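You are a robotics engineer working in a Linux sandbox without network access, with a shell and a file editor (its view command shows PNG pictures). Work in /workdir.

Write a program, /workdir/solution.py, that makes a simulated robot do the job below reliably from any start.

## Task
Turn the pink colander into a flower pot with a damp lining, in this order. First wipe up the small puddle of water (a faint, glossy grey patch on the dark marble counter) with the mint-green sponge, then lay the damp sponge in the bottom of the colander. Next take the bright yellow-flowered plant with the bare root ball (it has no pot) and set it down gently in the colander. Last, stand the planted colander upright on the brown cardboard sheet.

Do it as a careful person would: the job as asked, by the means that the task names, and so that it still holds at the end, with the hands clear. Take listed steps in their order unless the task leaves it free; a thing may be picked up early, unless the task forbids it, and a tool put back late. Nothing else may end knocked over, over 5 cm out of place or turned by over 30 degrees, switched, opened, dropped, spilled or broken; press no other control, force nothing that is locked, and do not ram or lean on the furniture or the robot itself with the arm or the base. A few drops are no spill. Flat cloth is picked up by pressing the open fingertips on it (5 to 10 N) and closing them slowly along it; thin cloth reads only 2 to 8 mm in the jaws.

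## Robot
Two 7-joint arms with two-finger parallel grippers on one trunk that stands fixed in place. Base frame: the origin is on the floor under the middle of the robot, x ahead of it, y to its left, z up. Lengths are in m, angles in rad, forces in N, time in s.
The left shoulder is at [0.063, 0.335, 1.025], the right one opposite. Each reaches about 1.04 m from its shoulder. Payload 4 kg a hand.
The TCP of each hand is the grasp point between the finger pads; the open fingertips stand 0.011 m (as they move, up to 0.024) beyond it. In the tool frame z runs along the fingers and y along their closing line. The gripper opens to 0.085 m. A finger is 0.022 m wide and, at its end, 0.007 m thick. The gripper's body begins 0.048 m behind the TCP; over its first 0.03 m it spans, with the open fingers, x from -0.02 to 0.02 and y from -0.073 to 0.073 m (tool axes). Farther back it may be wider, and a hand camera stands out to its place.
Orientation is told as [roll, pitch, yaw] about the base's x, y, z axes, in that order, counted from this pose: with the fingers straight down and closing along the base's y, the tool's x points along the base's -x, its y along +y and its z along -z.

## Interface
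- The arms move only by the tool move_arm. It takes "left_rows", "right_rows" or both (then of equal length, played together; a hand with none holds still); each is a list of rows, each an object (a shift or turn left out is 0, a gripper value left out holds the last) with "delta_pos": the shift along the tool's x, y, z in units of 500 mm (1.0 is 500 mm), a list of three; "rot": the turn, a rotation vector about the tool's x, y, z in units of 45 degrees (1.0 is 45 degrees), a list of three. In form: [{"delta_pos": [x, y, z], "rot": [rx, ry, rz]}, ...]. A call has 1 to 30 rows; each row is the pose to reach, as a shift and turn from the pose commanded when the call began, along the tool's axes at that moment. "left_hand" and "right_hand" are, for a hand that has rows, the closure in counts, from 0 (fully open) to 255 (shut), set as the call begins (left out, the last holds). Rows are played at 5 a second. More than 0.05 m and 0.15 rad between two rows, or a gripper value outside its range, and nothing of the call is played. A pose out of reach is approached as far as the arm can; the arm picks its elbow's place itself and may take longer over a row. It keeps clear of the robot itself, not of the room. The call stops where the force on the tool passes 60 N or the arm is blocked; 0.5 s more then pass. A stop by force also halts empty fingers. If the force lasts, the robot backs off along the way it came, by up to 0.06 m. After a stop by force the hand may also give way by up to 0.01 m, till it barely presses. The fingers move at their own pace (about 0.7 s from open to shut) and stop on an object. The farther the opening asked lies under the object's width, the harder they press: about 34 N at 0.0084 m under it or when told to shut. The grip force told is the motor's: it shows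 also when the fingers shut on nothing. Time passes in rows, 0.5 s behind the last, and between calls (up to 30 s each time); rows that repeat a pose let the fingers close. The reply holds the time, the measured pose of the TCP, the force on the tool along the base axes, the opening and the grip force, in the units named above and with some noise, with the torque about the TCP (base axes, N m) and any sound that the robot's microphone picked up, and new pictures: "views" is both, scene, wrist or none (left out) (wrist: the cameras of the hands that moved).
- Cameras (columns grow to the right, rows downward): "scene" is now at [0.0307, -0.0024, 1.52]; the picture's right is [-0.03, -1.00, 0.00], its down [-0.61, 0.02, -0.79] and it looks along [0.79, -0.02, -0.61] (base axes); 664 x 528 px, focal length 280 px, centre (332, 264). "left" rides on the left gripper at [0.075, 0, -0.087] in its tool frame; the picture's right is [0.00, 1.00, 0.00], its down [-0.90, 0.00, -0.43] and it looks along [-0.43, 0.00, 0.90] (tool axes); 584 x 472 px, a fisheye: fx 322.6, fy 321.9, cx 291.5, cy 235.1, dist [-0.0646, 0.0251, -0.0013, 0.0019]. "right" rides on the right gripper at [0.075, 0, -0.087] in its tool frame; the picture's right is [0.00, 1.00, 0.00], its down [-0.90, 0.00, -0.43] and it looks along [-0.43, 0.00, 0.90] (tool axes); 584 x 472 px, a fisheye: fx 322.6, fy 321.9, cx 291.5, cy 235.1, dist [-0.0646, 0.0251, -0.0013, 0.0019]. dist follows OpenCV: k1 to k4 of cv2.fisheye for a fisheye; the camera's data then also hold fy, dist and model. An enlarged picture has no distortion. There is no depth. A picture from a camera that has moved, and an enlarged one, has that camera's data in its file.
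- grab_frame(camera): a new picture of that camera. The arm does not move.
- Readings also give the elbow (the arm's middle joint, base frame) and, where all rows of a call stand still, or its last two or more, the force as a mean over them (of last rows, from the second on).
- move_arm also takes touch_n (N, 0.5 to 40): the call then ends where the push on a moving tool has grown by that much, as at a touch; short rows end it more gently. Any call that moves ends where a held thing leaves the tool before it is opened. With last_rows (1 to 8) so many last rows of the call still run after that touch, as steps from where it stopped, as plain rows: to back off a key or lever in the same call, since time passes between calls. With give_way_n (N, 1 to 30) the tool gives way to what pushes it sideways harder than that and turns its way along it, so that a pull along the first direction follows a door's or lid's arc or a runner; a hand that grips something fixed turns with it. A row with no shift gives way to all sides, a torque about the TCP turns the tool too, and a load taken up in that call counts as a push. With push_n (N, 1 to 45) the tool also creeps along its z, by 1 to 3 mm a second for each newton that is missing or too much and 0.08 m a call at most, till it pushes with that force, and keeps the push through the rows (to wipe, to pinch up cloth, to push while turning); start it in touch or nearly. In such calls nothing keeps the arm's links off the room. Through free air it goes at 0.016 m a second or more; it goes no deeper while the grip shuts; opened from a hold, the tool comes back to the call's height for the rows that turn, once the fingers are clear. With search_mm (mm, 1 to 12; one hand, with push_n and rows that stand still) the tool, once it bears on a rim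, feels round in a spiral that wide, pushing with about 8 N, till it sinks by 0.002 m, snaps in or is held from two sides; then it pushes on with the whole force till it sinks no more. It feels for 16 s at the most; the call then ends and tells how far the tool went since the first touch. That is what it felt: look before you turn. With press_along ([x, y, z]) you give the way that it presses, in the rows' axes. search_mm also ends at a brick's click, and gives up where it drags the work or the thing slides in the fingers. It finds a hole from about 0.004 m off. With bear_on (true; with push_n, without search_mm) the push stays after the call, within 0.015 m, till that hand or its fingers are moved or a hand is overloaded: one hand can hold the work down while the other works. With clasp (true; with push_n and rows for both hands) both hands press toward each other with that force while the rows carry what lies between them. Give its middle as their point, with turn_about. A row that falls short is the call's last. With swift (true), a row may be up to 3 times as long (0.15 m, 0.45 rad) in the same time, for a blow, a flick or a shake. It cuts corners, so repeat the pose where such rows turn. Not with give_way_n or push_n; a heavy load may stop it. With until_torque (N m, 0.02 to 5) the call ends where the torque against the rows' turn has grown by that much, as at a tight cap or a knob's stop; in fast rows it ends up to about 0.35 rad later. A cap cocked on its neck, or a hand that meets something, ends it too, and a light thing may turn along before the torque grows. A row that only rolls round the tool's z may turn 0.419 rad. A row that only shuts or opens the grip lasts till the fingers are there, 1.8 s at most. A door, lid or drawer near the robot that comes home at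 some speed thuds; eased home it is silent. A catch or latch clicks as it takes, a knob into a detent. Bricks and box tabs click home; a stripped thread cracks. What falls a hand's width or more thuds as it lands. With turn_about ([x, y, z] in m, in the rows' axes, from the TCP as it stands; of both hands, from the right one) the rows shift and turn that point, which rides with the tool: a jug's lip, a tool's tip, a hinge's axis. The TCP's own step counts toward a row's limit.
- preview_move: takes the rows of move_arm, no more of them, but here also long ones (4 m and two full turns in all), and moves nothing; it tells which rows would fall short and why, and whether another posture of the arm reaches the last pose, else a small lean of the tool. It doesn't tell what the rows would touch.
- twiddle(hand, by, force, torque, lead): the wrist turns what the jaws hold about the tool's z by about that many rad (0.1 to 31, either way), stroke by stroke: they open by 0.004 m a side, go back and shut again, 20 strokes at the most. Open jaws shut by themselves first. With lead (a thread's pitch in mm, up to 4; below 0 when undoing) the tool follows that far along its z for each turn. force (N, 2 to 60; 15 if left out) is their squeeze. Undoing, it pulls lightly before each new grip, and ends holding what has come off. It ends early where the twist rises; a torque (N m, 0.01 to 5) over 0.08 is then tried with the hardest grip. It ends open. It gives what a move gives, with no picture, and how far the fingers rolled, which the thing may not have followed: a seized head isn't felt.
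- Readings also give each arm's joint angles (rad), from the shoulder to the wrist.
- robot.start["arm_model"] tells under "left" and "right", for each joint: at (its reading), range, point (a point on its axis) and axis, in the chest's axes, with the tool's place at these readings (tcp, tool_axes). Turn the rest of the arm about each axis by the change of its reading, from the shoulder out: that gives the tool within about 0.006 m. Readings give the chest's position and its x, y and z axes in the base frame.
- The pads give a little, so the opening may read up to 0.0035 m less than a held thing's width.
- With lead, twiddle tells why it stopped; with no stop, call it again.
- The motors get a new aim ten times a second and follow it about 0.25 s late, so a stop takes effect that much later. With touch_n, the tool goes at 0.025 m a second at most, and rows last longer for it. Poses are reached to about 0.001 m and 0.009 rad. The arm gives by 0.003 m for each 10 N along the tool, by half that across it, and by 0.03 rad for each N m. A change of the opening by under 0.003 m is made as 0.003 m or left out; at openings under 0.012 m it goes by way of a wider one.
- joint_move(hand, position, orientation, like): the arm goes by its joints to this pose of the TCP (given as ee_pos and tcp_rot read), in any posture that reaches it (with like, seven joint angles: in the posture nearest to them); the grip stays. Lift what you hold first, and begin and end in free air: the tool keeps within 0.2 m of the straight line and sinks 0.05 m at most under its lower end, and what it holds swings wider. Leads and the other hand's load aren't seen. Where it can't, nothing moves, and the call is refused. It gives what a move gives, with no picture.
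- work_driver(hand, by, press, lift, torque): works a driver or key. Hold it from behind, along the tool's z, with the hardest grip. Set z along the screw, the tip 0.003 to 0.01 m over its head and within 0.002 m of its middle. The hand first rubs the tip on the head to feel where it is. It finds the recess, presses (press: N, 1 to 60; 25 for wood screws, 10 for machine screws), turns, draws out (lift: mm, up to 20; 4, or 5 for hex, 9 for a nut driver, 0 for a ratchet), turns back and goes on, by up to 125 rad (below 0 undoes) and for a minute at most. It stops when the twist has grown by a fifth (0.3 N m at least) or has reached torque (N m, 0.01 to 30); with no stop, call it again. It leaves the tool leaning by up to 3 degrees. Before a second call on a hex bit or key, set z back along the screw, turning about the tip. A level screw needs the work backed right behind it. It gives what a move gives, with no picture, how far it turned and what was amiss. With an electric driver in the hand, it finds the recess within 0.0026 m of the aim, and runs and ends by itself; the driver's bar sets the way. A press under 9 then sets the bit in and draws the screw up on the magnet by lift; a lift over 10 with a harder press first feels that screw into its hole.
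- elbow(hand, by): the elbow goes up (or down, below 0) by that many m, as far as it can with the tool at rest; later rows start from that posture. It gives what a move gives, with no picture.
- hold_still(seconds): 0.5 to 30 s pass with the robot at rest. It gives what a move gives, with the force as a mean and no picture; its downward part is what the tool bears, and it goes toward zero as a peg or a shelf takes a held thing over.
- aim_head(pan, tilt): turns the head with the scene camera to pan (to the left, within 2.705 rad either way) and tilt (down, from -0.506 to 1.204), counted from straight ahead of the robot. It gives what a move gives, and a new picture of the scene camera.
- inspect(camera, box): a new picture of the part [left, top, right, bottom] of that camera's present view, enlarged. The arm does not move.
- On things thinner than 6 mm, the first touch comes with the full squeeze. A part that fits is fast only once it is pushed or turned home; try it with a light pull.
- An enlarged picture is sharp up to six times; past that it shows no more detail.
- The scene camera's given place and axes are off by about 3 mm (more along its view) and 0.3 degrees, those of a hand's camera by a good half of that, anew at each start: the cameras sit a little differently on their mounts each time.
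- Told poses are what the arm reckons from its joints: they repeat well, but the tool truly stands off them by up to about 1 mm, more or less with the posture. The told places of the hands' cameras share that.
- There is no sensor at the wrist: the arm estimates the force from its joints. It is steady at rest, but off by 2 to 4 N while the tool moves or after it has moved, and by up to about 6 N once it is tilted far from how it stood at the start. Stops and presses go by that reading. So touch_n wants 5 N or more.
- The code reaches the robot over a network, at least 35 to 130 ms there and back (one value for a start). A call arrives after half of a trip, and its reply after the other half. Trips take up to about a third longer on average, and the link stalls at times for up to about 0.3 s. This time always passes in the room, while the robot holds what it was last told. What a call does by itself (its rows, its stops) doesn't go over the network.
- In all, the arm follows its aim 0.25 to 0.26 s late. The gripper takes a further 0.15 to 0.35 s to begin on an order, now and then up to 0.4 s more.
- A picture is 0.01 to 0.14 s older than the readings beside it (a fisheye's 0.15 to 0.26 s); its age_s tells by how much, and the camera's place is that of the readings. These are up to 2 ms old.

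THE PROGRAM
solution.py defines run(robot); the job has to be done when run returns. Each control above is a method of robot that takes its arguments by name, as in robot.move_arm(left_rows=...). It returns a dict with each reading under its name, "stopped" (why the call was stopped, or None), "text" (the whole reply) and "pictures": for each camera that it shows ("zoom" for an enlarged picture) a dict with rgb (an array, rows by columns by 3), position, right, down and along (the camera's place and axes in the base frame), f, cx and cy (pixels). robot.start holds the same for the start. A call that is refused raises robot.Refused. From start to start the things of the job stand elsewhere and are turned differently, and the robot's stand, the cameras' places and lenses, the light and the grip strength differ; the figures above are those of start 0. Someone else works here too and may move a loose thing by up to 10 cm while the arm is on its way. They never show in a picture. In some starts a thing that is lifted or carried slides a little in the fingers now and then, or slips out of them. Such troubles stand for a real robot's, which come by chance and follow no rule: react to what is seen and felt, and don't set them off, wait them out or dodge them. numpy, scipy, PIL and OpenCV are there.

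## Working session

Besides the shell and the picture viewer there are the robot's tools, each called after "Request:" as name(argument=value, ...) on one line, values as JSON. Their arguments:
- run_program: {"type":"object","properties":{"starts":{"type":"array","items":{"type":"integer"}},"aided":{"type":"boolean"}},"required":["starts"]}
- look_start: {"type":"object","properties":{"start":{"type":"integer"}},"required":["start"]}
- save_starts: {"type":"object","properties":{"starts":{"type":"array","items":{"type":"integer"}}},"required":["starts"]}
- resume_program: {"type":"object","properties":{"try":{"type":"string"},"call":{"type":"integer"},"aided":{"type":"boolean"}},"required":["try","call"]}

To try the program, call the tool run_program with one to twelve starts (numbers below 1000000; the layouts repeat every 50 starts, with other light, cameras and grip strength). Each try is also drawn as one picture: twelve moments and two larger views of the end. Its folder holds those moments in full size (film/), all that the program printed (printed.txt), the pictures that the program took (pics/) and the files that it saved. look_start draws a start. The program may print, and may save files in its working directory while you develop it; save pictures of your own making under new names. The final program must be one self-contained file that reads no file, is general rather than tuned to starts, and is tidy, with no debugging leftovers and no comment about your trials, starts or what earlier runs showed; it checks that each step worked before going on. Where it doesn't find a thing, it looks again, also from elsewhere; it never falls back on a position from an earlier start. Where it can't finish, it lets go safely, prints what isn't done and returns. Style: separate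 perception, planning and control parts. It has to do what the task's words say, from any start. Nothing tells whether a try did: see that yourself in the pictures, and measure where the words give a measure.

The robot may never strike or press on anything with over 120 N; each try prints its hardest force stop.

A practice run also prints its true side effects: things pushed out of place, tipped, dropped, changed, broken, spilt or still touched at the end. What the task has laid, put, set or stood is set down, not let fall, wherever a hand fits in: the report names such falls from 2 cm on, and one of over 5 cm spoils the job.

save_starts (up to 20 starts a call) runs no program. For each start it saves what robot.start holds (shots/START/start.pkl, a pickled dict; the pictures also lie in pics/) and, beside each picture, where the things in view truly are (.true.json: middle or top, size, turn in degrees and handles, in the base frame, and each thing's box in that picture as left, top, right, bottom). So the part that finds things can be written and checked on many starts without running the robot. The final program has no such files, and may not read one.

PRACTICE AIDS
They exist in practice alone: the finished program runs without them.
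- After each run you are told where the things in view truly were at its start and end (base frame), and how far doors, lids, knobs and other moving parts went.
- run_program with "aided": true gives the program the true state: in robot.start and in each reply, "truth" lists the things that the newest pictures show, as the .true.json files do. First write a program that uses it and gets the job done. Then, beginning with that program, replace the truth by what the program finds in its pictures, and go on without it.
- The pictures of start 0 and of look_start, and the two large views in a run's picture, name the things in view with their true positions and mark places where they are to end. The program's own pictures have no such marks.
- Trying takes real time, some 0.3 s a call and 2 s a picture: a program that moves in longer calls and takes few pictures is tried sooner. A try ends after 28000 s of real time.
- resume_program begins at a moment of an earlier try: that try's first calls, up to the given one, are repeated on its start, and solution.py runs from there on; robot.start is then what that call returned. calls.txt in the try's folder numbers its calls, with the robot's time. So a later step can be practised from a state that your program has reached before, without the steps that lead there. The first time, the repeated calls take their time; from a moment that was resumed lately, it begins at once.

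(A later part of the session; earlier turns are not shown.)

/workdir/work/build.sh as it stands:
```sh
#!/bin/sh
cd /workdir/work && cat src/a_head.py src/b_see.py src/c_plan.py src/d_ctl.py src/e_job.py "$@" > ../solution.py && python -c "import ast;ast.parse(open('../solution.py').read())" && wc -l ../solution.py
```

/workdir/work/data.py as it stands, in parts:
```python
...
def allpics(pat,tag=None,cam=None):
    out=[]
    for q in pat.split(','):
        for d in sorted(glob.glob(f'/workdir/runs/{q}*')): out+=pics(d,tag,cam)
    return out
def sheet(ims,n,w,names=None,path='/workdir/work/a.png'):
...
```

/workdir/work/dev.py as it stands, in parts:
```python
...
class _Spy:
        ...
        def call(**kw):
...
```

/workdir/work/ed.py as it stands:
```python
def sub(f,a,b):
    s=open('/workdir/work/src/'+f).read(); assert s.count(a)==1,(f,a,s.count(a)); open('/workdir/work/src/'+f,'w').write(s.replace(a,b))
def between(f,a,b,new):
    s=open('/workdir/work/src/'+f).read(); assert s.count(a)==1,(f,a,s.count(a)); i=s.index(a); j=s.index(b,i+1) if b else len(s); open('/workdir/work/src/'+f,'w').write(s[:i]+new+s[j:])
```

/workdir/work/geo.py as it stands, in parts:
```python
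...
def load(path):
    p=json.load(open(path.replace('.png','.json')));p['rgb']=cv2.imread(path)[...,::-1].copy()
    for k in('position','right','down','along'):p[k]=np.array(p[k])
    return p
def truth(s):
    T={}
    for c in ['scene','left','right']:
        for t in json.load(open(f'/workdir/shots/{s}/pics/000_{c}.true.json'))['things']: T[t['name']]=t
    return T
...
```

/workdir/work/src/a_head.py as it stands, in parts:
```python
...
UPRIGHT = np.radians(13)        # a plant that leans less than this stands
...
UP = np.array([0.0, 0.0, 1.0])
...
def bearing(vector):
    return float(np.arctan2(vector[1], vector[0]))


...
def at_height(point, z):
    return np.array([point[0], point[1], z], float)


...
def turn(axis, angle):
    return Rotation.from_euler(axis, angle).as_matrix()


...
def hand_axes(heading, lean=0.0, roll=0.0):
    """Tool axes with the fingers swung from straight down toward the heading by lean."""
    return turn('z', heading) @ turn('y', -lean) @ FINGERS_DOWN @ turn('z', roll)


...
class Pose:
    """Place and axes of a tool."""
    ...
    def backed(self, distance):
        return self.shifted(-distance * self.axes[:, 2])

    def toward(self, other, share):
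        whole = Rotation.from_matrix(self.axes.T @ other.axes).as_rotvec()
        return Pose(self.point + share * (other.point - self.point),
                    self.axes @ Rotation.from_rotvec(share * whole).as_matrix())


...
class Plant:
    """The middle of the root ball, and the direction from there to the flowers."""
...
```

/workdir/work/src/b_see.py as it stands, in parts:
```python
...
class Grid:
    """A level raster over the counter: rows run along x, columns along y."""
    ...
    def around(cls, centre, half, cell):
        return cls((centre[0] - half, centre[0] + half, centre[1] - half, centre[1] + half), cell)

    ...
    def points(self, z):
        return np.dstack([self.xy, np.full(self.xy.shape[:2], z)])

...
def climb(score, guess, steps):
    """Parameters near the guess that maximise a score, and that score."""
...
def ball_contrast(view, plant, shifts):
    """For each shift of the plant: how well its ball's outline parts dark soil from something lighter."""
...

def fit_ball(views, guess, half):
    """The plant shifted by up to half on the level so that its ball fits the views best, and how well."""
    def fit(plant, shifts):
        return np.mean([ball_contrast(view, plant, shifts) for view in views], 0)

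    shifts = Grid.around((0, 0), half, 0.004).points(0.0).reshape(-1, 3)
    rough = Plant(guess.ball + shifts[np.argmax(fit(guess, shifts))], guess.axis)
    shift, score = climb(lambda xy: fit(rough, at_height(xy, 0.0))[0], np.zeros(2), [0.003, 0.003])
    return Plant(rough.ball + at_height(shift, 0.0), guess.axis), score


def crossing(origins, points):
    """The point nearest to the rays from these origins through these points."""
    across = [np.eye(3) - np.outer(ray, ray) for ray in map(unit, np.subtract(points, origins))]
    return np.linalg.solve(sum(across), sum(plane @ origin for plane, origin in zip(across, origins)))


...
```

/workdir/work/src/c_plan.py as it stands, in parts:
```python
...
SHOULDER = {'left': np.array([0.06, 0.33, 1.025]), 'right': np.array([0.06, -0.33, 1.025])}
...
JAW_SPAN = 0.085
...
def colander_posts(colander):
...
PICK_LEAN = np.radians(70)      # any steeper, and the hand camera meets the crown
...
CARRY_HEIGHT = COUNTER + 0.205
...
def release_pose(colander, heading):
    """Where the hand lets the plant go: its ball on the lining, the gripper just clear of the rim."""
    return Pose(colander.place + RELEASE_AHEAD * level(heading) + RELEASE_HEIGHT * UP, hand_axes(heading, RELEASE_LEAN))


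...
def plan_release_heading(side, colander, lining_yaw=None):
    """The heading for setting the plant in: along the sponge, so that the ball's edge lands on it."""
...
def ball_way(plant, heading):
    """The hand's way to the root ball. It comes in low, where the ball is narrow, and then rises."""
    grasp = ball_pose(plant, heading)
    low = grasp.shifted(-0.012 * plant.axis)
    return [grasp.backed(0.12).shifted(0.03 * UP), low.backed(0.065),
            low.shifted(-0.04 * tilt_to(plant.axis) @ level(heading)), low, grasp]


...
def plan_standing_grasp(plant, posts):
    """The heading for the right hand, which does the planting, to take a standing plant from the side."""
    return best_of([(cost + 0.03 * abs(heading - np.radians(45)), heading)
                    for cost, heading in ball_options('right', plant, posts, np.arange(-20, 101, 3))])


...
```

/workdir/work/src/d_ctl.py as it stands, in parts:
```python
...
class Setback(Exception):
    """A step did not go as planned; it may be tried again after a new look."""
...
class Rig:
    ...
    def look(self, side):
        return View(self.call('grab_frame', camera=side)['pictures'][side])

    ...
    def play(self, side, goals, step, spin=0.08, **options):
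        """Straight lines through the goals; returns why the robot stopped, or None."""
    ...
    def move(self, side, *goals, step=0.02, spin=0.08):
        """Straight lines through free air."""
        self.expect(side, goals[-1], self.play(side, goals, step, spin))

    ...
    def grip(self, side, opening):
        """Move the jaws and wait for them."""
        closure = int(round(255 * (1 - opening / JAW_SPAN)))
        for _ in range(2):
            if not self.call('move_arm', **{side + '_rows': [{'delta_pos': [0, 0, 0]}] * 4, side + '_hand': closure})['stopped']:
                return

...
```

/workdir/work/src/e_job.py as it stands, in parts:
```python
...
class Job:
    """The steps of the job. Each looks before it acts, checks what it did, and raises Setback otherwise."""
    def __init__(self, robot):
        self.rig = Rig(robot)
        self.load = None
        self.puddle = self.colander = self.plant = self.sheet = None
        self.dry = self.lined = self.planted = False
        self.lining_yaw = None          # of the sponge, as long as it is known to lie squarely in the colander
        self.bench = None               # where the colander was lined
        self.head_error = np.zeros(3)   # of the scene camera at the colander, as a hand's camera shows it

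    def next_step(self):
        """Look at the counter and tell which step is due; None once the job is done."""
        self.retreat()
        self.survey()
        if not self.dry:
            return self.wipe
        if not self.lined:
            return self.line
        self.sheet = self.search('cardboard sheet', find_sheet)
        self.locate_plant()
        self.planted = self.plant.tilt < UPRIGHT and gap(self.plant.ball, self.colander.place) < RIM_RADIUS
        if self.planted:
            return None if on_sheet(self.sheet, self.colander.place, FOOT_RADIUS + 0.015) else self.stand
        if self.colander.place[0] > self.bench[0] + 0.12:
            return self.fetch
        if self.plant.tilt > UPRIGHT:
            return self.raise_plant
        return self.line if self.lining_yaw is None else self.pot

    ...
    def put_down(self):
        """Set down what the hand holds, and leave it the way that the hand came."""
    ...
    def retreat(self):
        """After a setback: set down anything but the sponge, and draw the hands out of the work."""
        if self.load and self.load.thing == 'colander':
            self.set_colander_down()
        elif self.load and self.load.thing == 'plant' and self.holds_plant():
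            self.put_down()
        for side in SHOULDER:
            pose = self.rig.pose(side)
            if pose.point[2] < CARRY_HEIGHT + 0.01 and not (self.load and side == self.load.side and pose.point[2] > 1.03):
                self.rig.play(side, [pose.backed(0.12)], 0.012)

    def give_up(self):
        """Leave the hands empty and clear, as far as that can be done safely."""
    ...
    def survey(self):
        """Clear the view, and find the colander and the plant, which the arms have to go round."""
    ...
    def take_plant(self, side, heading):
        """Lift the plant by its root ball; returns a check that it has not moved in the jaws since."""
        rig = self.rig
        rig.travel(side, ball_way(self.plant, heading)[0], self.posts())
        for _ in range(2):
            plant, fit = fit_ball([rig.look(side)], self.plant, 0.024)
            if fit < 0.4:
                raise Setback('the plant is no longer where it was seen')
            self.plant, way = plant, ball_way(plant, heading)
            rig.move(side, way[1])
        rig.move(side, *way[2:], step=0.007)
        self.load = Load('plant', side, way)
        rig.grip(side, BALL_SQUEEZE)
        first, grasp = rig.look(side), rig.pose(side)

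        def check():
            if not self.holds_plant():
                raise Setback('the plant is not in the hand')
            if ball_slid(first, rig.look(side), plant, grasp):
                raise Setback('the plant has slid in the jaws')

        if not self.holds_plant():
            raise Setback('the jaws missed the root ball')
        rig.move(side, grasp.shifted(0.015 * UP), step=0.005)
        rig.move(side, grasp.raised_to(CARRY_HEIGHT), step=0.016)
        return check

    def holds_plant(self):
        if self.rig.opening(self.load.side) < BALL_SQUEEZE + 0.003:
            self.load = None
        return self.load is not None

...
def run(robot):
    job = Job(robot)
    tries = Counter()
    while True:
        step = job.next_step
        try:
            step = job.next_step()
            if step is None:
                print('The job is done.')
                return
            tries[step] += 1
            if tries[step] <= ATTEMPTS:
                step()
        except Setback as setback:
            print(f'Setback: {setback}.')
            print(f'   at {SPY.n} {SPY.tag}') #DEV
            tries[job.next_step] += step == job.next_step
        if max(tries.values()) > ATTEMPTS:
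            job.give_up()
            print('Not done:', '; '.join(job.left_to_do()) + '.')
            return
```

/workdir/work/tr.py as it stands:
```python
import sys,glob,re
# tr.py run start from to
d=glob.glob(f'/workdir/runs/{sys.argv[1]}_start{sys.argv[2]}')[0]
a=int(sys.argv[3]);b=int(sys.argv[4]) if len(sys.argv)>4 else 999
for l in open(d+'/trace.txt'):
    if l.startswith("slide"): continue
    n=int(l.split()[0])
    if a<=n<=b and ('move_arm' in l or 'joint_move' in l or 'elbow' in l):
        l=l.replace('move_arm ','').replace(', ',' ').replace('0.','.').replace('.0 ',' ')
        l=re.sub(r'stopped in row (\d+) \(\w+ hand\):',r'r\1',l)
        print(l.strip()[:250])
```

```bash
cd /workdir/work; python tr.py 041 3 15 36 | cut -c1-190; echo; python tr.py 042 12 15 62 | grep -v locate_pl| cut -c1-190; grep -h slide ../runs/04[12]*/trace.txt; python - <<'EOF'
from data import *
P=allpics('041','raise_plant*')+allpics('042','raise_plant*')
sheet([p['rgb'] for p in P],3,440,[p['run'] for p in P])
EOF
```

```text
15 379.8 raise_plant.take_plant joint_move l [.5603 .3897 1.1012] F [-.6 1.9 -1.1] w .0852 g .1 q [-.2 .6 - .9 -.1 1.8 -.8] | co[.469 -.054 .976] -88 t0 ye[.599 .422 .957] -69 t81
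17 381.9 raise_plant.take_plant l [.5548 .3733 1.015] F [-1.3 1.3 -2.0] w .0852 g  q [-.2 .6 - 1.2 -.1 1.5 -.7] | co[.469 -.054 .976] -88 t0 ye[.599 .422 .957] -69 t81
19 382.9 raise_plant.take_plant l [.556 .3701 1.015] F [-1.2 1.8 -2.1] w .0852 g  q [-.2 .6 - 1.2 -.1 1.5 -.8] | co[.469 -.054 .976] -88 t0 ye[.599 .422 .957] -69 t81
20 386.9 raise_plant.take_plant l [.5568 .3723 .9539] F [-.8 2.4 -1.4] w .0852 g .7 q [-.2 .6 - 1.3 -.1 1.3 -.7] | co[.469 -.054 .976] -88 t0 ye[.604 .419 .956] -69 t81
21 388.7 raise_plant.take_plant l [.557 .3715 .9541] F [-.8 3.2 -1.2] w .0823 g 34.4 q [-.2 .6 - 1.3 -.1 1.3 -.7] | co[.469 -.054 .976] -88 t0 ye[.605 .418 .956] -68 t81
23 39.6 raise_plant.take_plant l [.5573 .3715 .9688] F [-1 2.3 -4.3] w .0823 g 34.6 q [-.2 .6 - 1.3 -.1 1.4 -.7] | co[.469 -.054 .976] -88 t0 ye[.605 .419 .971] -68 t81
24 393.6 raise_plant.take_plant l [.5562 .3709 1.115] F [-2.2 1 -4.1] w .0823 g 34.7 q [-.2 .6  .9 -.1 1.8 -.8] | co[.469 -.054 .976] -88 t0 ye[.605 .418 1.117] -68 t81
25 395.9 raise_plant joint_move l [.5072 .39 1.3463] F [1.5 -.9 -4.9] w .0821 g 34.8 q [-.1 .1  1  1.6 -.8] | co[.469 -.054 .976] -88 t0 ye[.541 .434 1.385] -138 t54
26 399.7 raise_plant joint_move l [.7775 .3886 1.3056] F [2.4 -.3 -3.5] w .0821 g 34.8 q [.1 .3 .1 1.2 .6 .6 -.9] | co[.469 -.054 .976] -88 t0 ye[.791 .396 1.372] -146 t17
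27 raise_plant joint_move REFUSED it found no way there; nothing moved {'hand': 'left' 'position': [.7777018666706434 .02192836282906008 1.115] 'orientation': [2.220446049250313e-16 1.221730
28 403.4 raise_plant l [.8414 .2271 1.2425] F [3.7 -.1 -2.5] w .0821 g 34.2 q [.2 .5  1.4 .8 .1 -.9] | co[.469 -.054 .976] -88 t0 ye[.846 .217 1.31] -173 t6
29 407.2 raise_plant joint_move l [.7778 .0216 1.1143] F [3.3 1.7 -3.0] w .0821 g 34.6 q [.2 .6 - 1.5 1.3 -.4 -1.1] | co[.469 -.054 .976] -88 t0 ye[.778 .005 1.181] 152 t4
30 41.7 raise_plant.put_down l [.7778 .0221 .9787] F [2.8 -.3 -3.2] w .0821 g 35.1 q [.3 .8 .1 1.6 .8 -.7 -.6] | co[.469 -.054 .976] -88 t0 ye[.778 .005 1.046] 152 t4
31 412.9 raise_plant.put_down l [.7782 .0219 .9608] F [.7 .8 7.8] w .0821 g 35.2 q [.3 .8 .1 1.6 .8 -.7 -.5] | co[.469 -.054 .976] -88 t0 ye[.777 .005 1.028] 152 t3
32 415.5 raise_plant.put_down l [.7781 .0218 .9609] F [1.5 -.8 -.2] w .0852 g .2 q [.3 .8 .1 1.6 .8 -.7 -.5] | co[.469 -.054 .976] -88 t0 ye[.772 .004 1.026] 151 t0
33 421.9 raise_plant.put_down l [.6926 .0948 1.0161] F [3.2 1.3 -1.6] w .0852 g .1 q [.2 .6 .1 1.9 .9 -.8 -.6] | co[.469 -.054 .976] -88 t0 ye[.772 .004 1.026] 151 t0
34 425.1 retreat l [.6069 .1672 1.06] F [3.7 .3 -1.5] w .0852 g .2 q [ .3 .1 2.2 1.1 -.9 -.7] | co[.469 -.054 .976] -88 t0 ye[.772 .004 1.026] 151 t0
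35 427.7 survey.clear_hands joint_move l [.6314 .4868 1.2849] F [4 -2.2 -1.1] w .0852 g .1 q [-.2 - .2 1.9 .9 -.2 -.5] |
36 43.4 survey.clear_hands joint_move l [.3958 .6537 1.4687] F [2.7 .1 -.3] w .0852 g .1 q [-.6 -.4 .1 1.7 .6 .3 -.3] |

15 182.9 raise_plant.take_plant joint_move l [.5904 .4046 1.1029] F [-.5 -1.8 -1.0] w .0853 g .1 q [-.2 .7  .7 -.1 1.9 -.4] | co[.428 .026 .976] 77 t0 ye[.642 .413 .958] -114 t81
17 185.1 raise_plant.take_plant l [.574 .3941 1.0164] F [-.3 -1.1 -1.0] w .0853 g .1 q [-.2 .6  1.1 -.1 1.6 -.4] | co[.428 .026 .976] 77 t0 ye[.642 .413 .958] -114 t81
19 186.1 raise_plant.take_plant l [.574 .3943 1.0165] F [-.4 -1.3 -.9] w .0853 g .1 q [-.2 .6  1.1 -.1 1.6 -.4] | co[.428 .026 .976] 77 t0 ye[.642 .413 .958] -114 t81
20 19.1 raise_plant.take_plant l [.5757 .3951 .9538] F [-3.3 -2.2 -3.4] w .0853 g .2 q [-.2 .7  1.2 -.1 1.4 -.4] | co[.428 .026 .976] 77 t0 ye[.642 .413 .958] -114 t81
21 192 raise_plant.take_plant l [.5759 .395 .9542] F [-3.6 -2.8 -2.5] w .0816 g 33 q [-.2 .7  1.2 -.1 1.4 -.4] | co[.428 .026 .976] 77 t0 ye[.642 .414 .958] -113 t81
23 193.9 raise_plant.take_plant l [.5765 .3955 .9699] F [.5  -3.0] w .0813 g 33.1 q [-.2 .6  1.2 -.1 1.4 -.4] | co[.428 .026 .976] 77 t0 ye[.64 .417 .957] -102 t81
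24 195.6 raise_plant.take_plant l [.5761 .395 1.0369] F [-.3 -.2 -3.6] w .0704 g  q [-.2 .6  1 -.1 1.6 -.4] | co[.428 .026 .976] 77 t0 ye[.638 .424 .957] -95 t81 STOP r6 the held thing left 
25 198.6 retreat l [.5875 .4029 1.1488] F [ -1.5 -2.9] w .0704 g .1 q [-.2 .7 -.1 .5  2.1 -.4] | co[.428 .026 .976] 77 t0 ye[.638 .424 .957] -96 t81
26 20.4 survey.clear_hands joint_move l [.5061 .4351 1.3156] F [ -1.8 -2.7] w .0704 g  q [-.3 .3 -.1 .6 - 2 -.4] |
27 203.5 survey.clear_hands joint_move l [.2184 .6865 1.2798] F [ .3 -3.5] w .0704 g .1 q [-1 -.1 .1 1.2  1.6 -.0] |
28 205.3 survey.clear_hands l [.2187 .6864 1.2799] F [.1 .3 -3.5] w .0853 g .2 q [-1 -.1 .1 1.2  1.6 -.0] |
39 228.1 raise_plant.take_plant joint_move l [.5187 .4427 1.2768] F [-1.5 -1.8 -2.5] w .0853 g .1 q [-.3 .3 - .8 -.1 1.8 -.5] | co[.428 .026 .976] 77 t0 ye[.638 .424 .957] -96 t81
40 229.8 raise_plant.take_plant joint_move l [.5896 .4085 1.1031] F [-.2 -1.8 -.6] w .0853 g  q [-.2 .7 - .7 -.1 1.9 -.6] | co[.428 .026 .976] 77 t0 ye[.638 .424 .957] -96 t81
42 232 raise_plant.take_plant l [.5747 .394 1.0151] F [1.6 -.3 -1.0] w .0853 g .1 q [-.2 .6 - 1.1 -.1 1.6 -.6] | co[.428 .026 .976] 77 t0 ye[.638 .424 .957] -96 t81
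44 233.1 raise_plant.take_plant l [.5749 .3944 1.0161] F [.7 -.3 -1.8] w .0853 g .1 q [-.2 .6 - 1.1 -.1 1.6 -.6] | co[.428 .026 .976] 77 t0 ye[.638 .424 .957] -96 t81
45 237.1 raise_plant.take_plant l [.5751 .3942 .9538] F [.1 -3.3 -1.0] w .0853 g .3 q [-.2 .7 - 1.2 -.1 1.4 -.6] | co[.428 .026 .976] 77 t0 ye[.638 .424 .957] -96 t81
46 238.9 raise_plant.take_plant l [.5753 .3938 .9541] F [.9 -3.3 .7] w .0816 g 33 q [-.2 .7 - 1.2 -.1 1.4 -.6] | co[.428 .026 .976] 77 t0 ye[.637 .425 .957] -97 t81
48 24.9 raise_plant.take_plant l [.5756 .3944 .9689] F [-.1 -1.1 -5.3] w .0816 g 32.8 q [-.2 .7 - 1.2 -.1 1.4 -.6] | co[.428 .026 .976] 77 t0 ye[.637 .425 .971] -97 t81
49 243.9 raise_plant.take_plant l [.5761 .3935 1.1147] F [-.7 -2.3 -5.3] w .0816 g 32.8 q [-.2 .6 - .8 -.1 1.9 -.6] | co[.428 .026 .976] 77 t0 ye[.638 .424 1.117] -96 t81
50 247.8 raise_plant joint_move l [.7372 .3771 1.0369] F [.7 .1 -3.8] w .0816 g 33.1 q [-.3 .6 -.3 1.3 .2 .8 -.4] | co[.428 .026 .976] 77 t0 ye[.79 .377 1.082] -161 t44
51 251.6 raise_plant joint_move l [.7374 .1414 1.1144] F [2.4 1.3 -4.1] w .0799 g 29 q [-.4 .5 -.7 1.8 .6 -.2 -.2] | co[.428 .026 .976] 77 t0 ye[.741 .121 1.185] 158 t4
52 255.2 raise_plant.put_down l [.7365 .1417 .978] F [1.4  -2.9] w .0799 g 29.6 q [-.2 .7 -.4 1.9 .4 -.6 .1] | co[.428 .026 .976] 77 t0 ye[.74 .121 1.049] 158 t4
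53 257.4 raise_plant.put_down l [.7384 .1414 .9565] F [-.3 2.4 4.3] w .0799 g 28.9 q [-.2 .8 -.4 1.9 .4 -.7 .1] | co[.428 .026 .976] 77 t0 ye[.741 .122 1.027] 157 t3
54 259.9 raise_plant.put_down l [.7383 .1414 .9565] F [2 1.5 -1.0] w .0853 g .2 q [-.2 .8 -.4 1.9 .4 -.7 .1] | co[.428 .026 .976] 77 t0 ye[.736 .126 1.026] 157 t0
55 266.1 raise_plant.put_down l [.6403 .1972 1.0204] F [2.5 -1.7 -1.7] w .0853 g .1 q [-.4 .5 -.5 2.2 .6 -.7 -.1] | co[.428 .026 .976] 77 t0 ye[.736 .126 1.026] 157 t0
56 269.3 retreat l [.5424 .2523 1.0628] F [2.9 -1.1 -3.3] w .0853 g  q [-.8 .2 -.6 2.4 1 -.7 -.4] | co[.428 .026 .976] 77 t0 ye[.736 .126 1.026] 157 t0
57 271.5 survey.clear_hands joint_move l [.5464 .3257 1.2416] F [.9 1.6 -3.4] w .0853 g  q [-.8 -.3 -.5 2.3 .9 -.5 -.3] |
58 275.2 survey.clear_hands joint_move l [.4041 .7109 1.2956] F [1 1 -1.2] w .0853 g  q [-1 -.2 -.3 1.7 .4 .5 -.2] |
59 279 survey.clear_hands joint_move l [.2183 .6866 1.2804] F [.9 .7 -2.2] w .0853 g  q [-1.1 -.1  1.2  1.6 .0] |
slide plant 0.1 0.37 [0.543 0.368 0.833 1.112]
slide plant 0.16 0.67 [0.778 0.019 0.067 0.008]
slide [ 0.  -0.1 -0.1] 0.99 1394
slide [ 0.  -0.1 -0.1] 0.98 1394
slide [ 21.6 -17.3   6.9] 0.15 1394
slide plant 0.16 0.69 [ 0.776  0.017  0.057 -0.004]
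slide [-0.   0.1  0.1] 0.99 1403
slide [-0.   0.1 -0. ] 0.98 1403
slide [0.  0.1 0.1] 0.98 1403
slide plant 0.16 0.69 [ 0.466 -0.057 -0.019  0.005]
slide plant 0.16 0.7 [ 0.827  0.08  -0.022 -0.014]
slide plant 0.1 0.41 [0.571 0.393 1.158 0.704]
slide plant 0.1 0.44 [0.571 0.392 1.008 0.927]
slide plant 0.16 0.64 [0.741 0.14  0.017 0.011]
slide [ 0.  -0.  -0.1] 0.99 1235
slide [-0.  -0.1 -0.2] 0.98 1235
slide [ 0.   0.  -0.1] 0.98 1235
slide plant 0.16 0.57 [ 0.424  0.024 -0.001 -0.001]
slide plant 0.16 0.59 [ 0.798  0.114 -0.063 -0.004]
```

View /workdir/work/a.png

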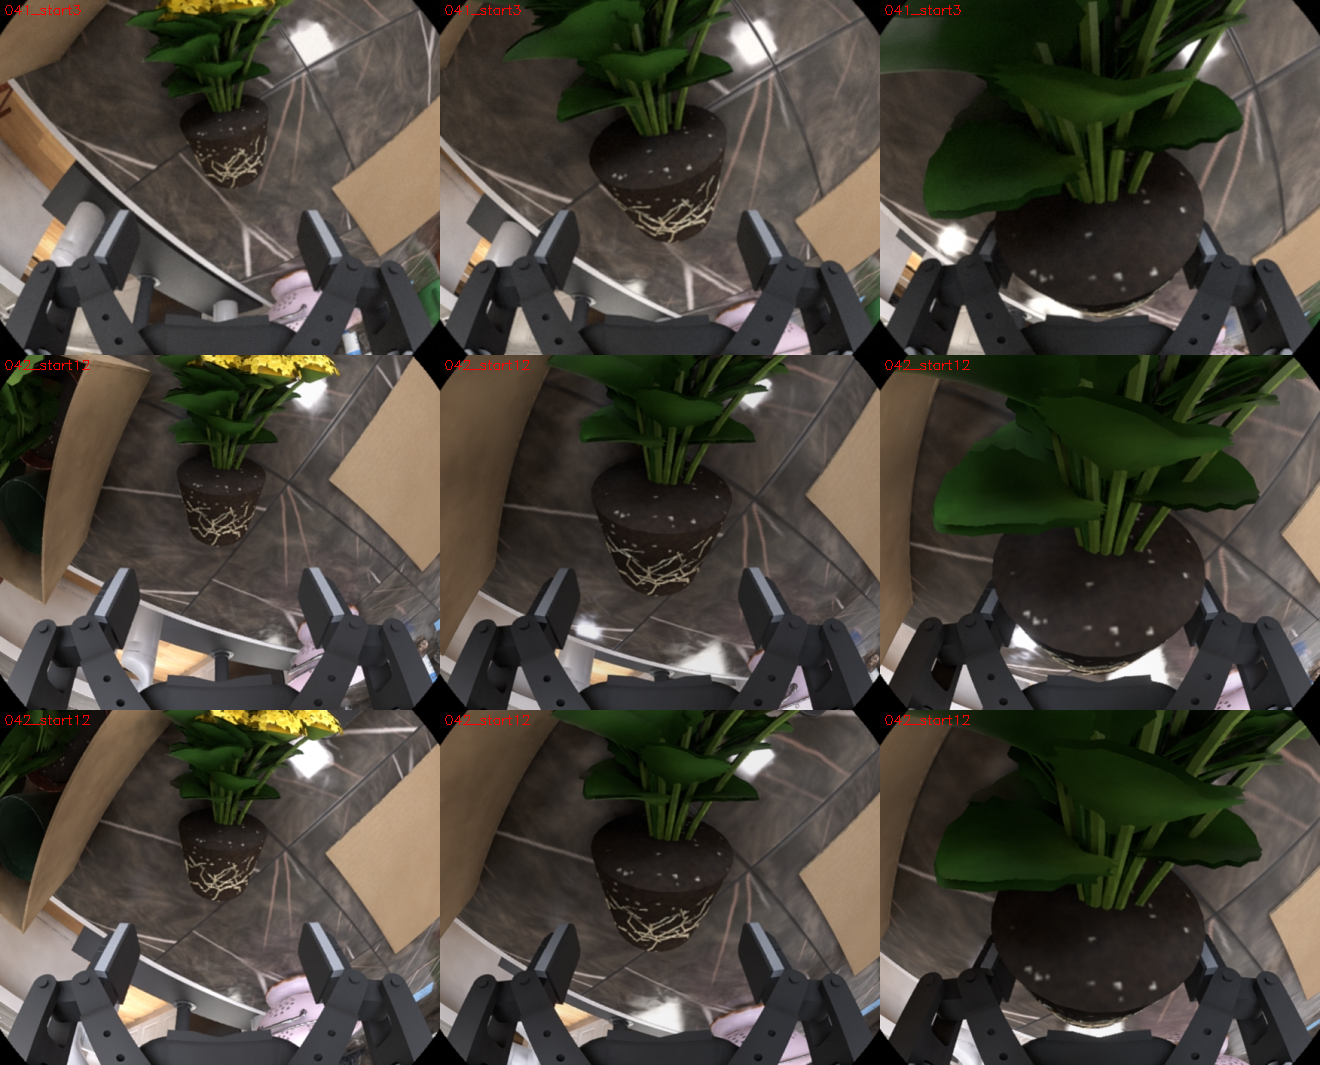

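```bash
cd /workdir/work; python - <<'EOF'
from ed import *
between('b_see.py','def fit_ball','def crossing','''def fit_ball(view, guess, half):
    """The plant shifted by up to half and turned on the level so that its ball fits the view best, and how well."""
    shifts = Grid.around((0, 0), half, 0.004).points(0.0).reshape(-1, 3)
    rough = guess.ball + shifts[np.argmax(ball_contrast(view, guess, shifts))]

    def moved(change):
        return Plant(rough + at_height(change, 0.0), turn('z', change[2]) @ guess.axis)

    change, score = climb(lambda v: ball_contrast(view, moved(v), np.zeros(3))[0] - 0.3 * v[2] ** 2,
                          np.zeros(3), [0.003, 0.003, 0.1])
    print('slide ball', round(score, 2), (moved(change).ball - guess.ball).round(3), round(change[2] * 57), file=SPY.trace) #DEV
    return moved(change), score


''')
sub('e_job.py','fit_ball([rig.look(side)], self.plant, 0.024)','fit_ball(rig.look(side), self.plant, 0.024)')
sub('e_job.py','''            self.plant, way = plant, ball_way(plant, heading)
''','''            if plant.tilt > UPRIGHT:
                heading += bearing(plant.axis) - bearing(self.plant.axis)
            self.plant, way = plant, ball_way(plant, heading)
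''')
sub('e_job.py','''        for side in SHOULDER:
            pose = self.rig.pose(side)
            if pose.point[2] < CARRY_HEIGHT + 0.01 and not (self.load and side == self.load.side and pose.point[2] > 1.03):
                self.rig.play(side, [pose.backed(0.12)], 0.012)
''','''        for side in SHOULDER:
            pose = self.rig.pose(side)
            if pose.point[2] < CARRY_HEIGHT + 0.01:
                self.rig.play(side, [pose.backed(0.1)], 0.012)
''')
sub('e_job.py','''        self.retreat()
        self.survey()
''','''        if self.upset:
            self.retreat()
            self.upset = False
        self.survey()
''')
sub('e_job.py','''        self.dry = self.lined = self.planted = False
''','''        self.dry = self.lined = self.planted = False
        self.upset = False              # the last step was broken off
''')
sub('e_job.py','''            print(f'Setback: {setback}.')
''','''            print(f'Setback: {setback}.')
            job.upset = True
''')
sub('e_job.py','''        elif self.load and self.load.thing == 'plant' and self.holds_plant():
            self.put_down()
        for side in SHOULDER:
            pose = self.rig.pose(side)
            if pose.point[2] < CARRY_HEIGHT + 0.01:
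                self.rig.play(side, [pose.backed(0.1)], 0.012)
''','''        elif self.load and self.load.thing == 'plant' and self.holds_plant():
            self.put_down()
        else:
            for side in SHOULDER:
                pose = self.rig.pose(side)
                if pose.point[2] < CARRY_HEIGHT + 0.01:
                    self.rig.play(side, [pose.backed(0.1)], 0.012)
''')
EOF
cat > x8.py <<'EOF'

ATTEMPTS = 14
_pot = Job.pot
_rng = None
_left = [3]
def pot(self):
    global _rng
    if _rng is None: _rng = np.random.default_rng(int(abs(self.bench[0]) * 1e5) + SEED)
    if not _left[0]: return _pot(self)
    _left[0] -= 1
    rig, side = self.rig, 'right'
    approach = plan_standing_grasp(self.plant, colander_posts(self.colander))
    heading = plan_release_heading(side, self.colander, self.lining_yaw)
    release = release_pose(self.colander, heading)
    self.take_plant(side, approach)
    over = Pose(at_height(release.point, CARRY_HEIGHT), hand_axes(heading, PICK_LEAN))
    kind = 'cab'[_left[0]]
    if kind == 'a':
        p = rig.pose(side).toward(over, _rng.uniform(0.1, .6))
    if kind == 'b':
        p = rig.pose(side).toward(over, _rng.uniform(0.85, 1))
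    if kind in 'ab':
        rig.move(side, p, Pose(p.point, p.axes @ turn('y', -_rng.uniform(0, .6))))
    else:
        rig.move(side, over, Pose(release.point + .012 * UP, hand_axes(heading, np.radians(45))), step=.012, spin=.05)
    rig.grip(side, JAW_SPAN)
    rig.call('hold_still', seconds=1.5)
    rig.look(side)
    t = SPY.truth['yellow kalanchoe']
    raise Setback(f"DROP {kind} {t['centre']} t{t['tilt']}")
Job.pot = pot
SEED = 0
EOF
./build.sh dev.py x8.py
```

```text
1484 ../solution.py
```

Request:
run_program(starts=[0,1,2,4,5,6], aided=true)

```text
start 0: the program ran to its end; ended at 911 s after 433 calls; force stops 0; side effects: none; picture: runs/043_start0/film.png
truly, at the start (base frame, m): mint sponge middle [0.55, -0.42, 0.922]; colander middle [0.539, -0.148, 0.976], turned -82.0 degrees; yellow kalanchoe middle [0.723, 0.355, 1.023], turned -126.0 degrees; spray card top [0.908, 0.007, 0.913], turned 177.0 degrees
truly, at the end (base frame, m): mint sponge middle [0.893, 0.023, 0.961]; colander middle [0.892, 0.022, 0.98], turned -102.0 degrees; yellow kalanchoe middle [0.905, 0.011, 1.084], turned -118.0 degrees; spray card top [0.908, 0.007, 0.913], turned 177.0 degrees; rain boot middle [0.28, -1.0, 1.096], turned -70.0 degrees; lid middle [0.51, -0.85, 1.087], turned 90.0 degrees; spray paint can middle [0.51, -0.85, 0.998], turned 90.0 degrees; cream kalanchoe middle [0.551, 0.648, 1.032], turned 90.0 degrees
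truly, parts that move: plant mister trigger turns from 0 (shut) to 20 (open) degrees: -0 at the start, -0 to -0 on the way, -0 at the end; left wall cupboard door turns from 0 (shut) to 108 (open) degrees: 0 at the start, 0 to 0 on the way, 0 at the end
Setback: DROP b [0.594, -0.086, 1.147] t39.
   at 72 pot
Setback: DROP a [0.664, 0.121, 1.144] t42.
   at 103 pot
Setback: DROP c [0.605, -0.09, 1.056] t49.
   at 135 pot
Setback: no hand can get at the colander's wall.
   at 329 locate_plant
Setback: no hand can get at the colander's wall.
   at 337 locate_plant
Setback: no hand can get at the colander's wall.
   at 345 locate_plant
Setback: no hand can get at the colander's wall.
   at 353 locate_plant
Setback: no hand can get at the colander's wall.
   at 361 locate_plant
Setback: no hand can get at the colander's wall.
   at 369 locate_plant
Setback: no hand can get at the colander's wall.
   at 377 locate_plant
Setback: no hand can get at the colander's wall.
   at 385 locate_plant
Setback: no hand can get at the colander's wall.
   at 393 locate_plant
Setback: no hand can get at the colander's wall.
   at 401 locate_plant
Setback: no hand can get at the colander's wall.
   at 409 locate_plant
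Setback: no hand can get at the colander's wall.
   at 417 locate_plant
Setback: no hand can get at the colander's wall.
   at 425 locate_plant
Not done: set the plant in the colander; stand the colander on the cardboard.
steps wipe line pot retreat pot retreat pot retreat raise_plant line pot stand fetch stand
END min[0.893, 0.023, 0.961] tNone col[0.892, 0.022, 0.98] t0 yel[0.905, 0.011, 1.084] t4

start 1: the program ran to its end; ended at 492 s after 234 calls; force stops 0; side effects: none; picture: runs/043_start1/film.png
truly, at the start (base frame, m): mint sponge middle [0.55, -0.37, 0.922]; colander middle [0.555, -0.087, 0.976], turned -172.0 degrees; yellow kalanchoe middle [0.505, 0.403, 1.023], turned -51.0 degrees; spray card top [0.921, 0.084, 0.913], turned -86.0 degrees
truly, at the end (base frame, m): mint sponge middle [0.914, 0.087, 0.961]; colander middle [0.915, 0.088, 0.98], turned -150.0 degrees; yellow kalanchoe middle [0.928, 0.103, 1.084], turned -31.0 degrees; spray card top [0.921, 0.084, 0.913], turned -86.0 degrees; rain boot middle [0.28, -0.95, 1.096], turned -70.0 degrees; lid middle [0.51, -0.8, 1.087], turned 90.0 degrees; spray paint can middle [0.51, -0.8, 0.998], turned 90.0 degrees; cream kalanchoe middle [0.551, 0.698, 1.032], turned 90.0 degrees
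truly, parts that move: plant mister trigger turns from 0 (shut) to 20 (open) degrees: -0 at the start, -0 to -0 on the way, -0 at the end
Setback: DROP b [0.58, 0.018, 1.161] t19.
   at 74 pot
Setback: DROP a [0.533, 0.369, 1.136] t42.
   at 108 pot
Setback: DROP c [0.592, -0.035, 1.068] t30.
   at 143 pot
The job is done.
steps wipe line pot retreat pot retreat pot retreat pot stand
END min[0.914, 0.087, 0.961] tNone col[0.915, 0.088, 0.98] t0 yel[0.928, 0.103, 1.084] t3

start 2: the program ran to its end; ended at 813 s after 393 calls; force stops 0; side effects: none; picture: runs/043_start2/film.png
truly, at the start (base frame, m): mint sponge middle [0.5, -0.37, 0.922]; colander middle [0.442, -0.058, 0.976], turned -89.0 degrees; yellow kalanchoe middle [0.506, 0.363, 1.023], turned 27.0 degrees; spray card top [0.848, 0.17, 0.913], turned 84.0 degrees
truly, at the end (base frame, m): mint sponge middle [0.85, 0.181, 0.961]; colander middle [0.85, 0.176, 0.98], turned -81.0 degrees; yellow kalanchoe middle [0.837, 0.184, 1.084], turned 44.0 degrees; spray card top [0.848, 0.17, 0.913], turned 84.0 degrees; lid middle [0.46, -0.8, 1.087], turned 90.0 degrees; rain boot middle [0.23, -0.95, 1.096], turned -70.0 degrees; spray paint can middle [0.46, -0.8, 0.998], turned 90.0 degrees; cream kalanchoe middle [0.501, 0.698, 1.032], turned 90.0 degrees; orange mini rose middle [0.503, 0.818, 1.043], turned 90.0 degrees; nursery pot middle [0.514, 0.696, 0.958], turned 90.0 degrees
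truly, parts that move: plant mister trigger turns from 0 (shut) to 20 (open) degrees: -0 at the start, -0 to -0 on the way, -0 at the end; kitchen scale tare button slides from 0 (shut) to 2 (open) mm: -0 at the start, -0 to -0 on the way, -0 at the end
Setback: DROP b [0.456, 0.017, 1.117] t80.
   at 73 pot
Setback: DROP a [0.544, 0.246, 0.987] t87.
   at 110 pot
Setback: DROP c [0.487, 0.021, 1.049] t49.
   at 173 pot
Setback: the plant is no longer where it was seen.
   at 196 raise_plant.take_plant
Setback: the fingers landed on the sponge.
   at 250 line.take_sponge
Setback: no hand can get at the sponge.
   at 264 line.take_sponge.search.views
Setback: the fingers landed on the sponge.
   at 282 line.take_sponge
The job is done.
steps wipe line pot retreat pot retreat raise_plant pot retreat raise_plant retreat raise_plant line retreat line line retreat line pot stand
END min[0.85, 0.181, 0.961] tNone col[0.85, 0.176, 0.98] t0 yel[0.837, 0.184, 1.084] t2

start 4: the program ran to its end; ended at 629 s after 304 calls; force stops 0; side effects: none; picture: runs/043_start4/film.png
truly, at the start (base frame, m): mint sponge middle [0.55, -0.37, 0.922]; colander middle [0.507, 0.029, 0.976], turned -81.0 degrees; yellow kalanchoe middle [0.482, 0.351, 1.023], turned -26.0 degrees; spray card top [0.89, 0.2, 0.913], turned 173.0 degrees
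truly, at the end (base frame, m): mint sponge middle [0.896, 0.207, 0.961]; colander middle [0.893, 0.206, 0.98], turned -83.0 degrees; yellow kalanchoe middle [0.905, 0.215, 1.085], turned -49.0 degrees; spray card top [0.89, 0.2, 0.913], turned 173.0 degrees; rain boot middle [0.28, -0.95, 1.096], turned -70.0 degrees; lid middle [0.51, -0.8, 1.087], turned 90.0 degrees; spray paint can middle [0.51, -0.8, 0.998], turned 90.0 degrees; cream kalanchoe middle [0.551, 0.698, 1.032], turned 90.0 degrees
truly, parts that move: kitchen scale tare button slides from 0 (shut) to 2 (open) mm: -0 at the start, -0 to -0 on the way, -0 at the end
Setback: DROP b [0.544, 0.107, 1.129] t50.
   at 75 pot
Setback: DROP a [0.518, 0.192, 1.151] t30.
   at 112 pot
Setback: DROP c [0.555, 0.103, 1.05] t48.
   at 149 pot
The job is done.
steps wipe line pot retreat pot retreat pot retreat raise_plant line pot stand
END min[0.896, 0.207, 0.961] tNone col[0.893, 0.206, 0.98] t0 yel[0.905, 0.215, 1.085] t4

start 5: the program ran to its end; ended at 579 s after 301 calls; force stops 0; side effects: none; picture: runs/043_start5/film.png
truly, at the start (base frame, m): mint sponge middle [0.55, -0.42, 0.922]; colander middle [0.557, -0.184, 0.976], turned -3.0 degrees; yellow kalanchoe middle [0.595, 0.334, 1.023], turned 147.0 degrees; spray card top [0.87, -0.038, 0.913], turned 90.0 degrees
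truly, at the end (base frame, m): mint sponge middle [0.599, -0.458, 0.959]; colander middle [0.583, -0.464, 0.976], turned -14.0 degrees; yellow kalanchoe middle [0.509, -0.447, 1.044], turned 145.0 degrees; spray card top [0.87, -0.038, 0.913], turned 90.0 degrees; rain boot middle [0.28, -1.0, 1.096], turned -70.0 degrees; lid middle [0.51, -0.85, 1.087], turned 90.0 degrees; spray paint can middle [0.51, -0.85, 0.998], turned 90.0 degrees; cream kalanchoe middle [0.551, 0.648, 1.032], turned 90.0 degrees
truly, parts that move: plant mister trigger turns from 0 (shut) to 20 (open) degrees: -0 at the start, -0 to -0 on the way, -0 at the end
Setback: DROP b [0.572, -0.166, 1.17] t20.
   at 73 pot
Setback: DROP a [0.597, 0.051, 1.163] t26.
   at 107 pot
Setback: DROP c [0.593, -0.142, 1.079] t39.
   at 142 pot
Setback: no hand can get at the fallen plant.
   at 161 locate_plant
Setback: no hand can get at the fallen plant.
   at 171 locate_plant
Setback: no hand can get at the fallen plant.
   at 181 locate_plant
Setback: no hand can get at the fallen plant.
   at 191 locate_plant
Setback: no hand can get at the fallen plant.
   at 201 locate_plant
Setback: no hand can get at the fallen plant.
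   at 211 locate_plant
Setback: no hand can get at the fallen plant.
   at 221 locate_plant
Setback: no hand can get at the fallen plant.
   at 231 locate_plant
Setback: no hand can get at the fallen plant.
   at 241 locate_plant
Setback: no hand can get at the fallen plant.
   at 251 locate_plant
Setback: no hand can get at the fallen plant.
   at 261 locate_plant
Setback: no hand can get at the fallen plant.
   at 271 locate_plant
Setback: no hand can get at the fallen plant.
   at 281 locate_plant
Setback: no hand can get at the fallen plant.
   at 291 locate_plant
Not done: set the plant in the colander; stand the colander on the cardboard.
steps wipe line pot retreat pot retreat pot retreat
END min[0.599, -0.458, 0.959] tNone col[0.583, -0.464, 0.976] t0 yel[0.509, -0.447, 1.044] t52

start 6: the program ran to its end; ended at 855 s after 367 calls; force stops 0; side effects: colander tipped; colander on the floor; kalanchoe yellow on the floor; drain sponge on the floor; picture: runs/043_start6/film.png
truly, at the start (base frame, m): mint sponge middle [0.55, -0.37, 0.922]; colander middle [0.534, -0.009, 0.976], turned 72.0 degrees; yellow kalanchoe middle [0.491, 0.309, 1.023], turned 142.0 degrees; spray card top [0.887, 0.015, 0.913], turned 94.0 degrees
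truly, at the end (base frame, m): mint sponge middle [0.427, 0.357, 0.047]; colander middle [0.33, -0.212, 0.09], turned -47.0 degrees; yellow kalanchoe middle [0.349, 0.313, 0.064], turned -17.0 degrees; spray card top [0.887, 0.015, 0.913], turned 94.0 degrees; rain boot middle [0.28, -0.95, 1.096], turned -70.0 degrees; lid middle [0.51, -0.8, 1.087], turned 90.0 degrees; spray paint can middle [0.51, -0.8, 0.998], turned 90.0 degrees; cream kalanchoe middle [0.551, 0.698, 1.032], turned 90.0 degrees
Setback: DROP b [0.557, 0.081, 1.089] t67.
   at 73 pot
Setback: the colander was not found.
   at 101 survey.search.views
Setback: the colander was not found.
   at 120 survey.search.views
Setback: the colander was not found.
   at 139 survey.search.views
Setback: the colander was not found.
   at 158 survey.search.views
Setback: the colander was not found.
   at 177 survey.search.views
Setback: the colander was not found.
   at 196 survey.search.views
Setback: the colander was not found.
   at 215 survey.search.views
Setback: the colander was not found.
   at 234 survey.search.views
Setback: the colander was not found.
   at 253 survey.search.views
Setback: the colander was not found.
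   at 272 survey.search.views
Setback: the colander was not found.
   at 291 survey.search.views
Setback: the colander was not found.
   at 310 survey.search.views
Setback: the colander was not found.
   at 329 survey.search.views
Setback: the colander was not found.
   at 348 survey.search.views
Setback: the colander was not found.
   at 367 survey.search.views
Not done: set the plant in the colander; stand the colander on the cardboard.
steps wipe line pot retreat
END min[0.427, 0.357, 0.047] tNone col[0.33, -0.212, 0.09] t70 yel[0.349, 0.313, 0.064] t81
```

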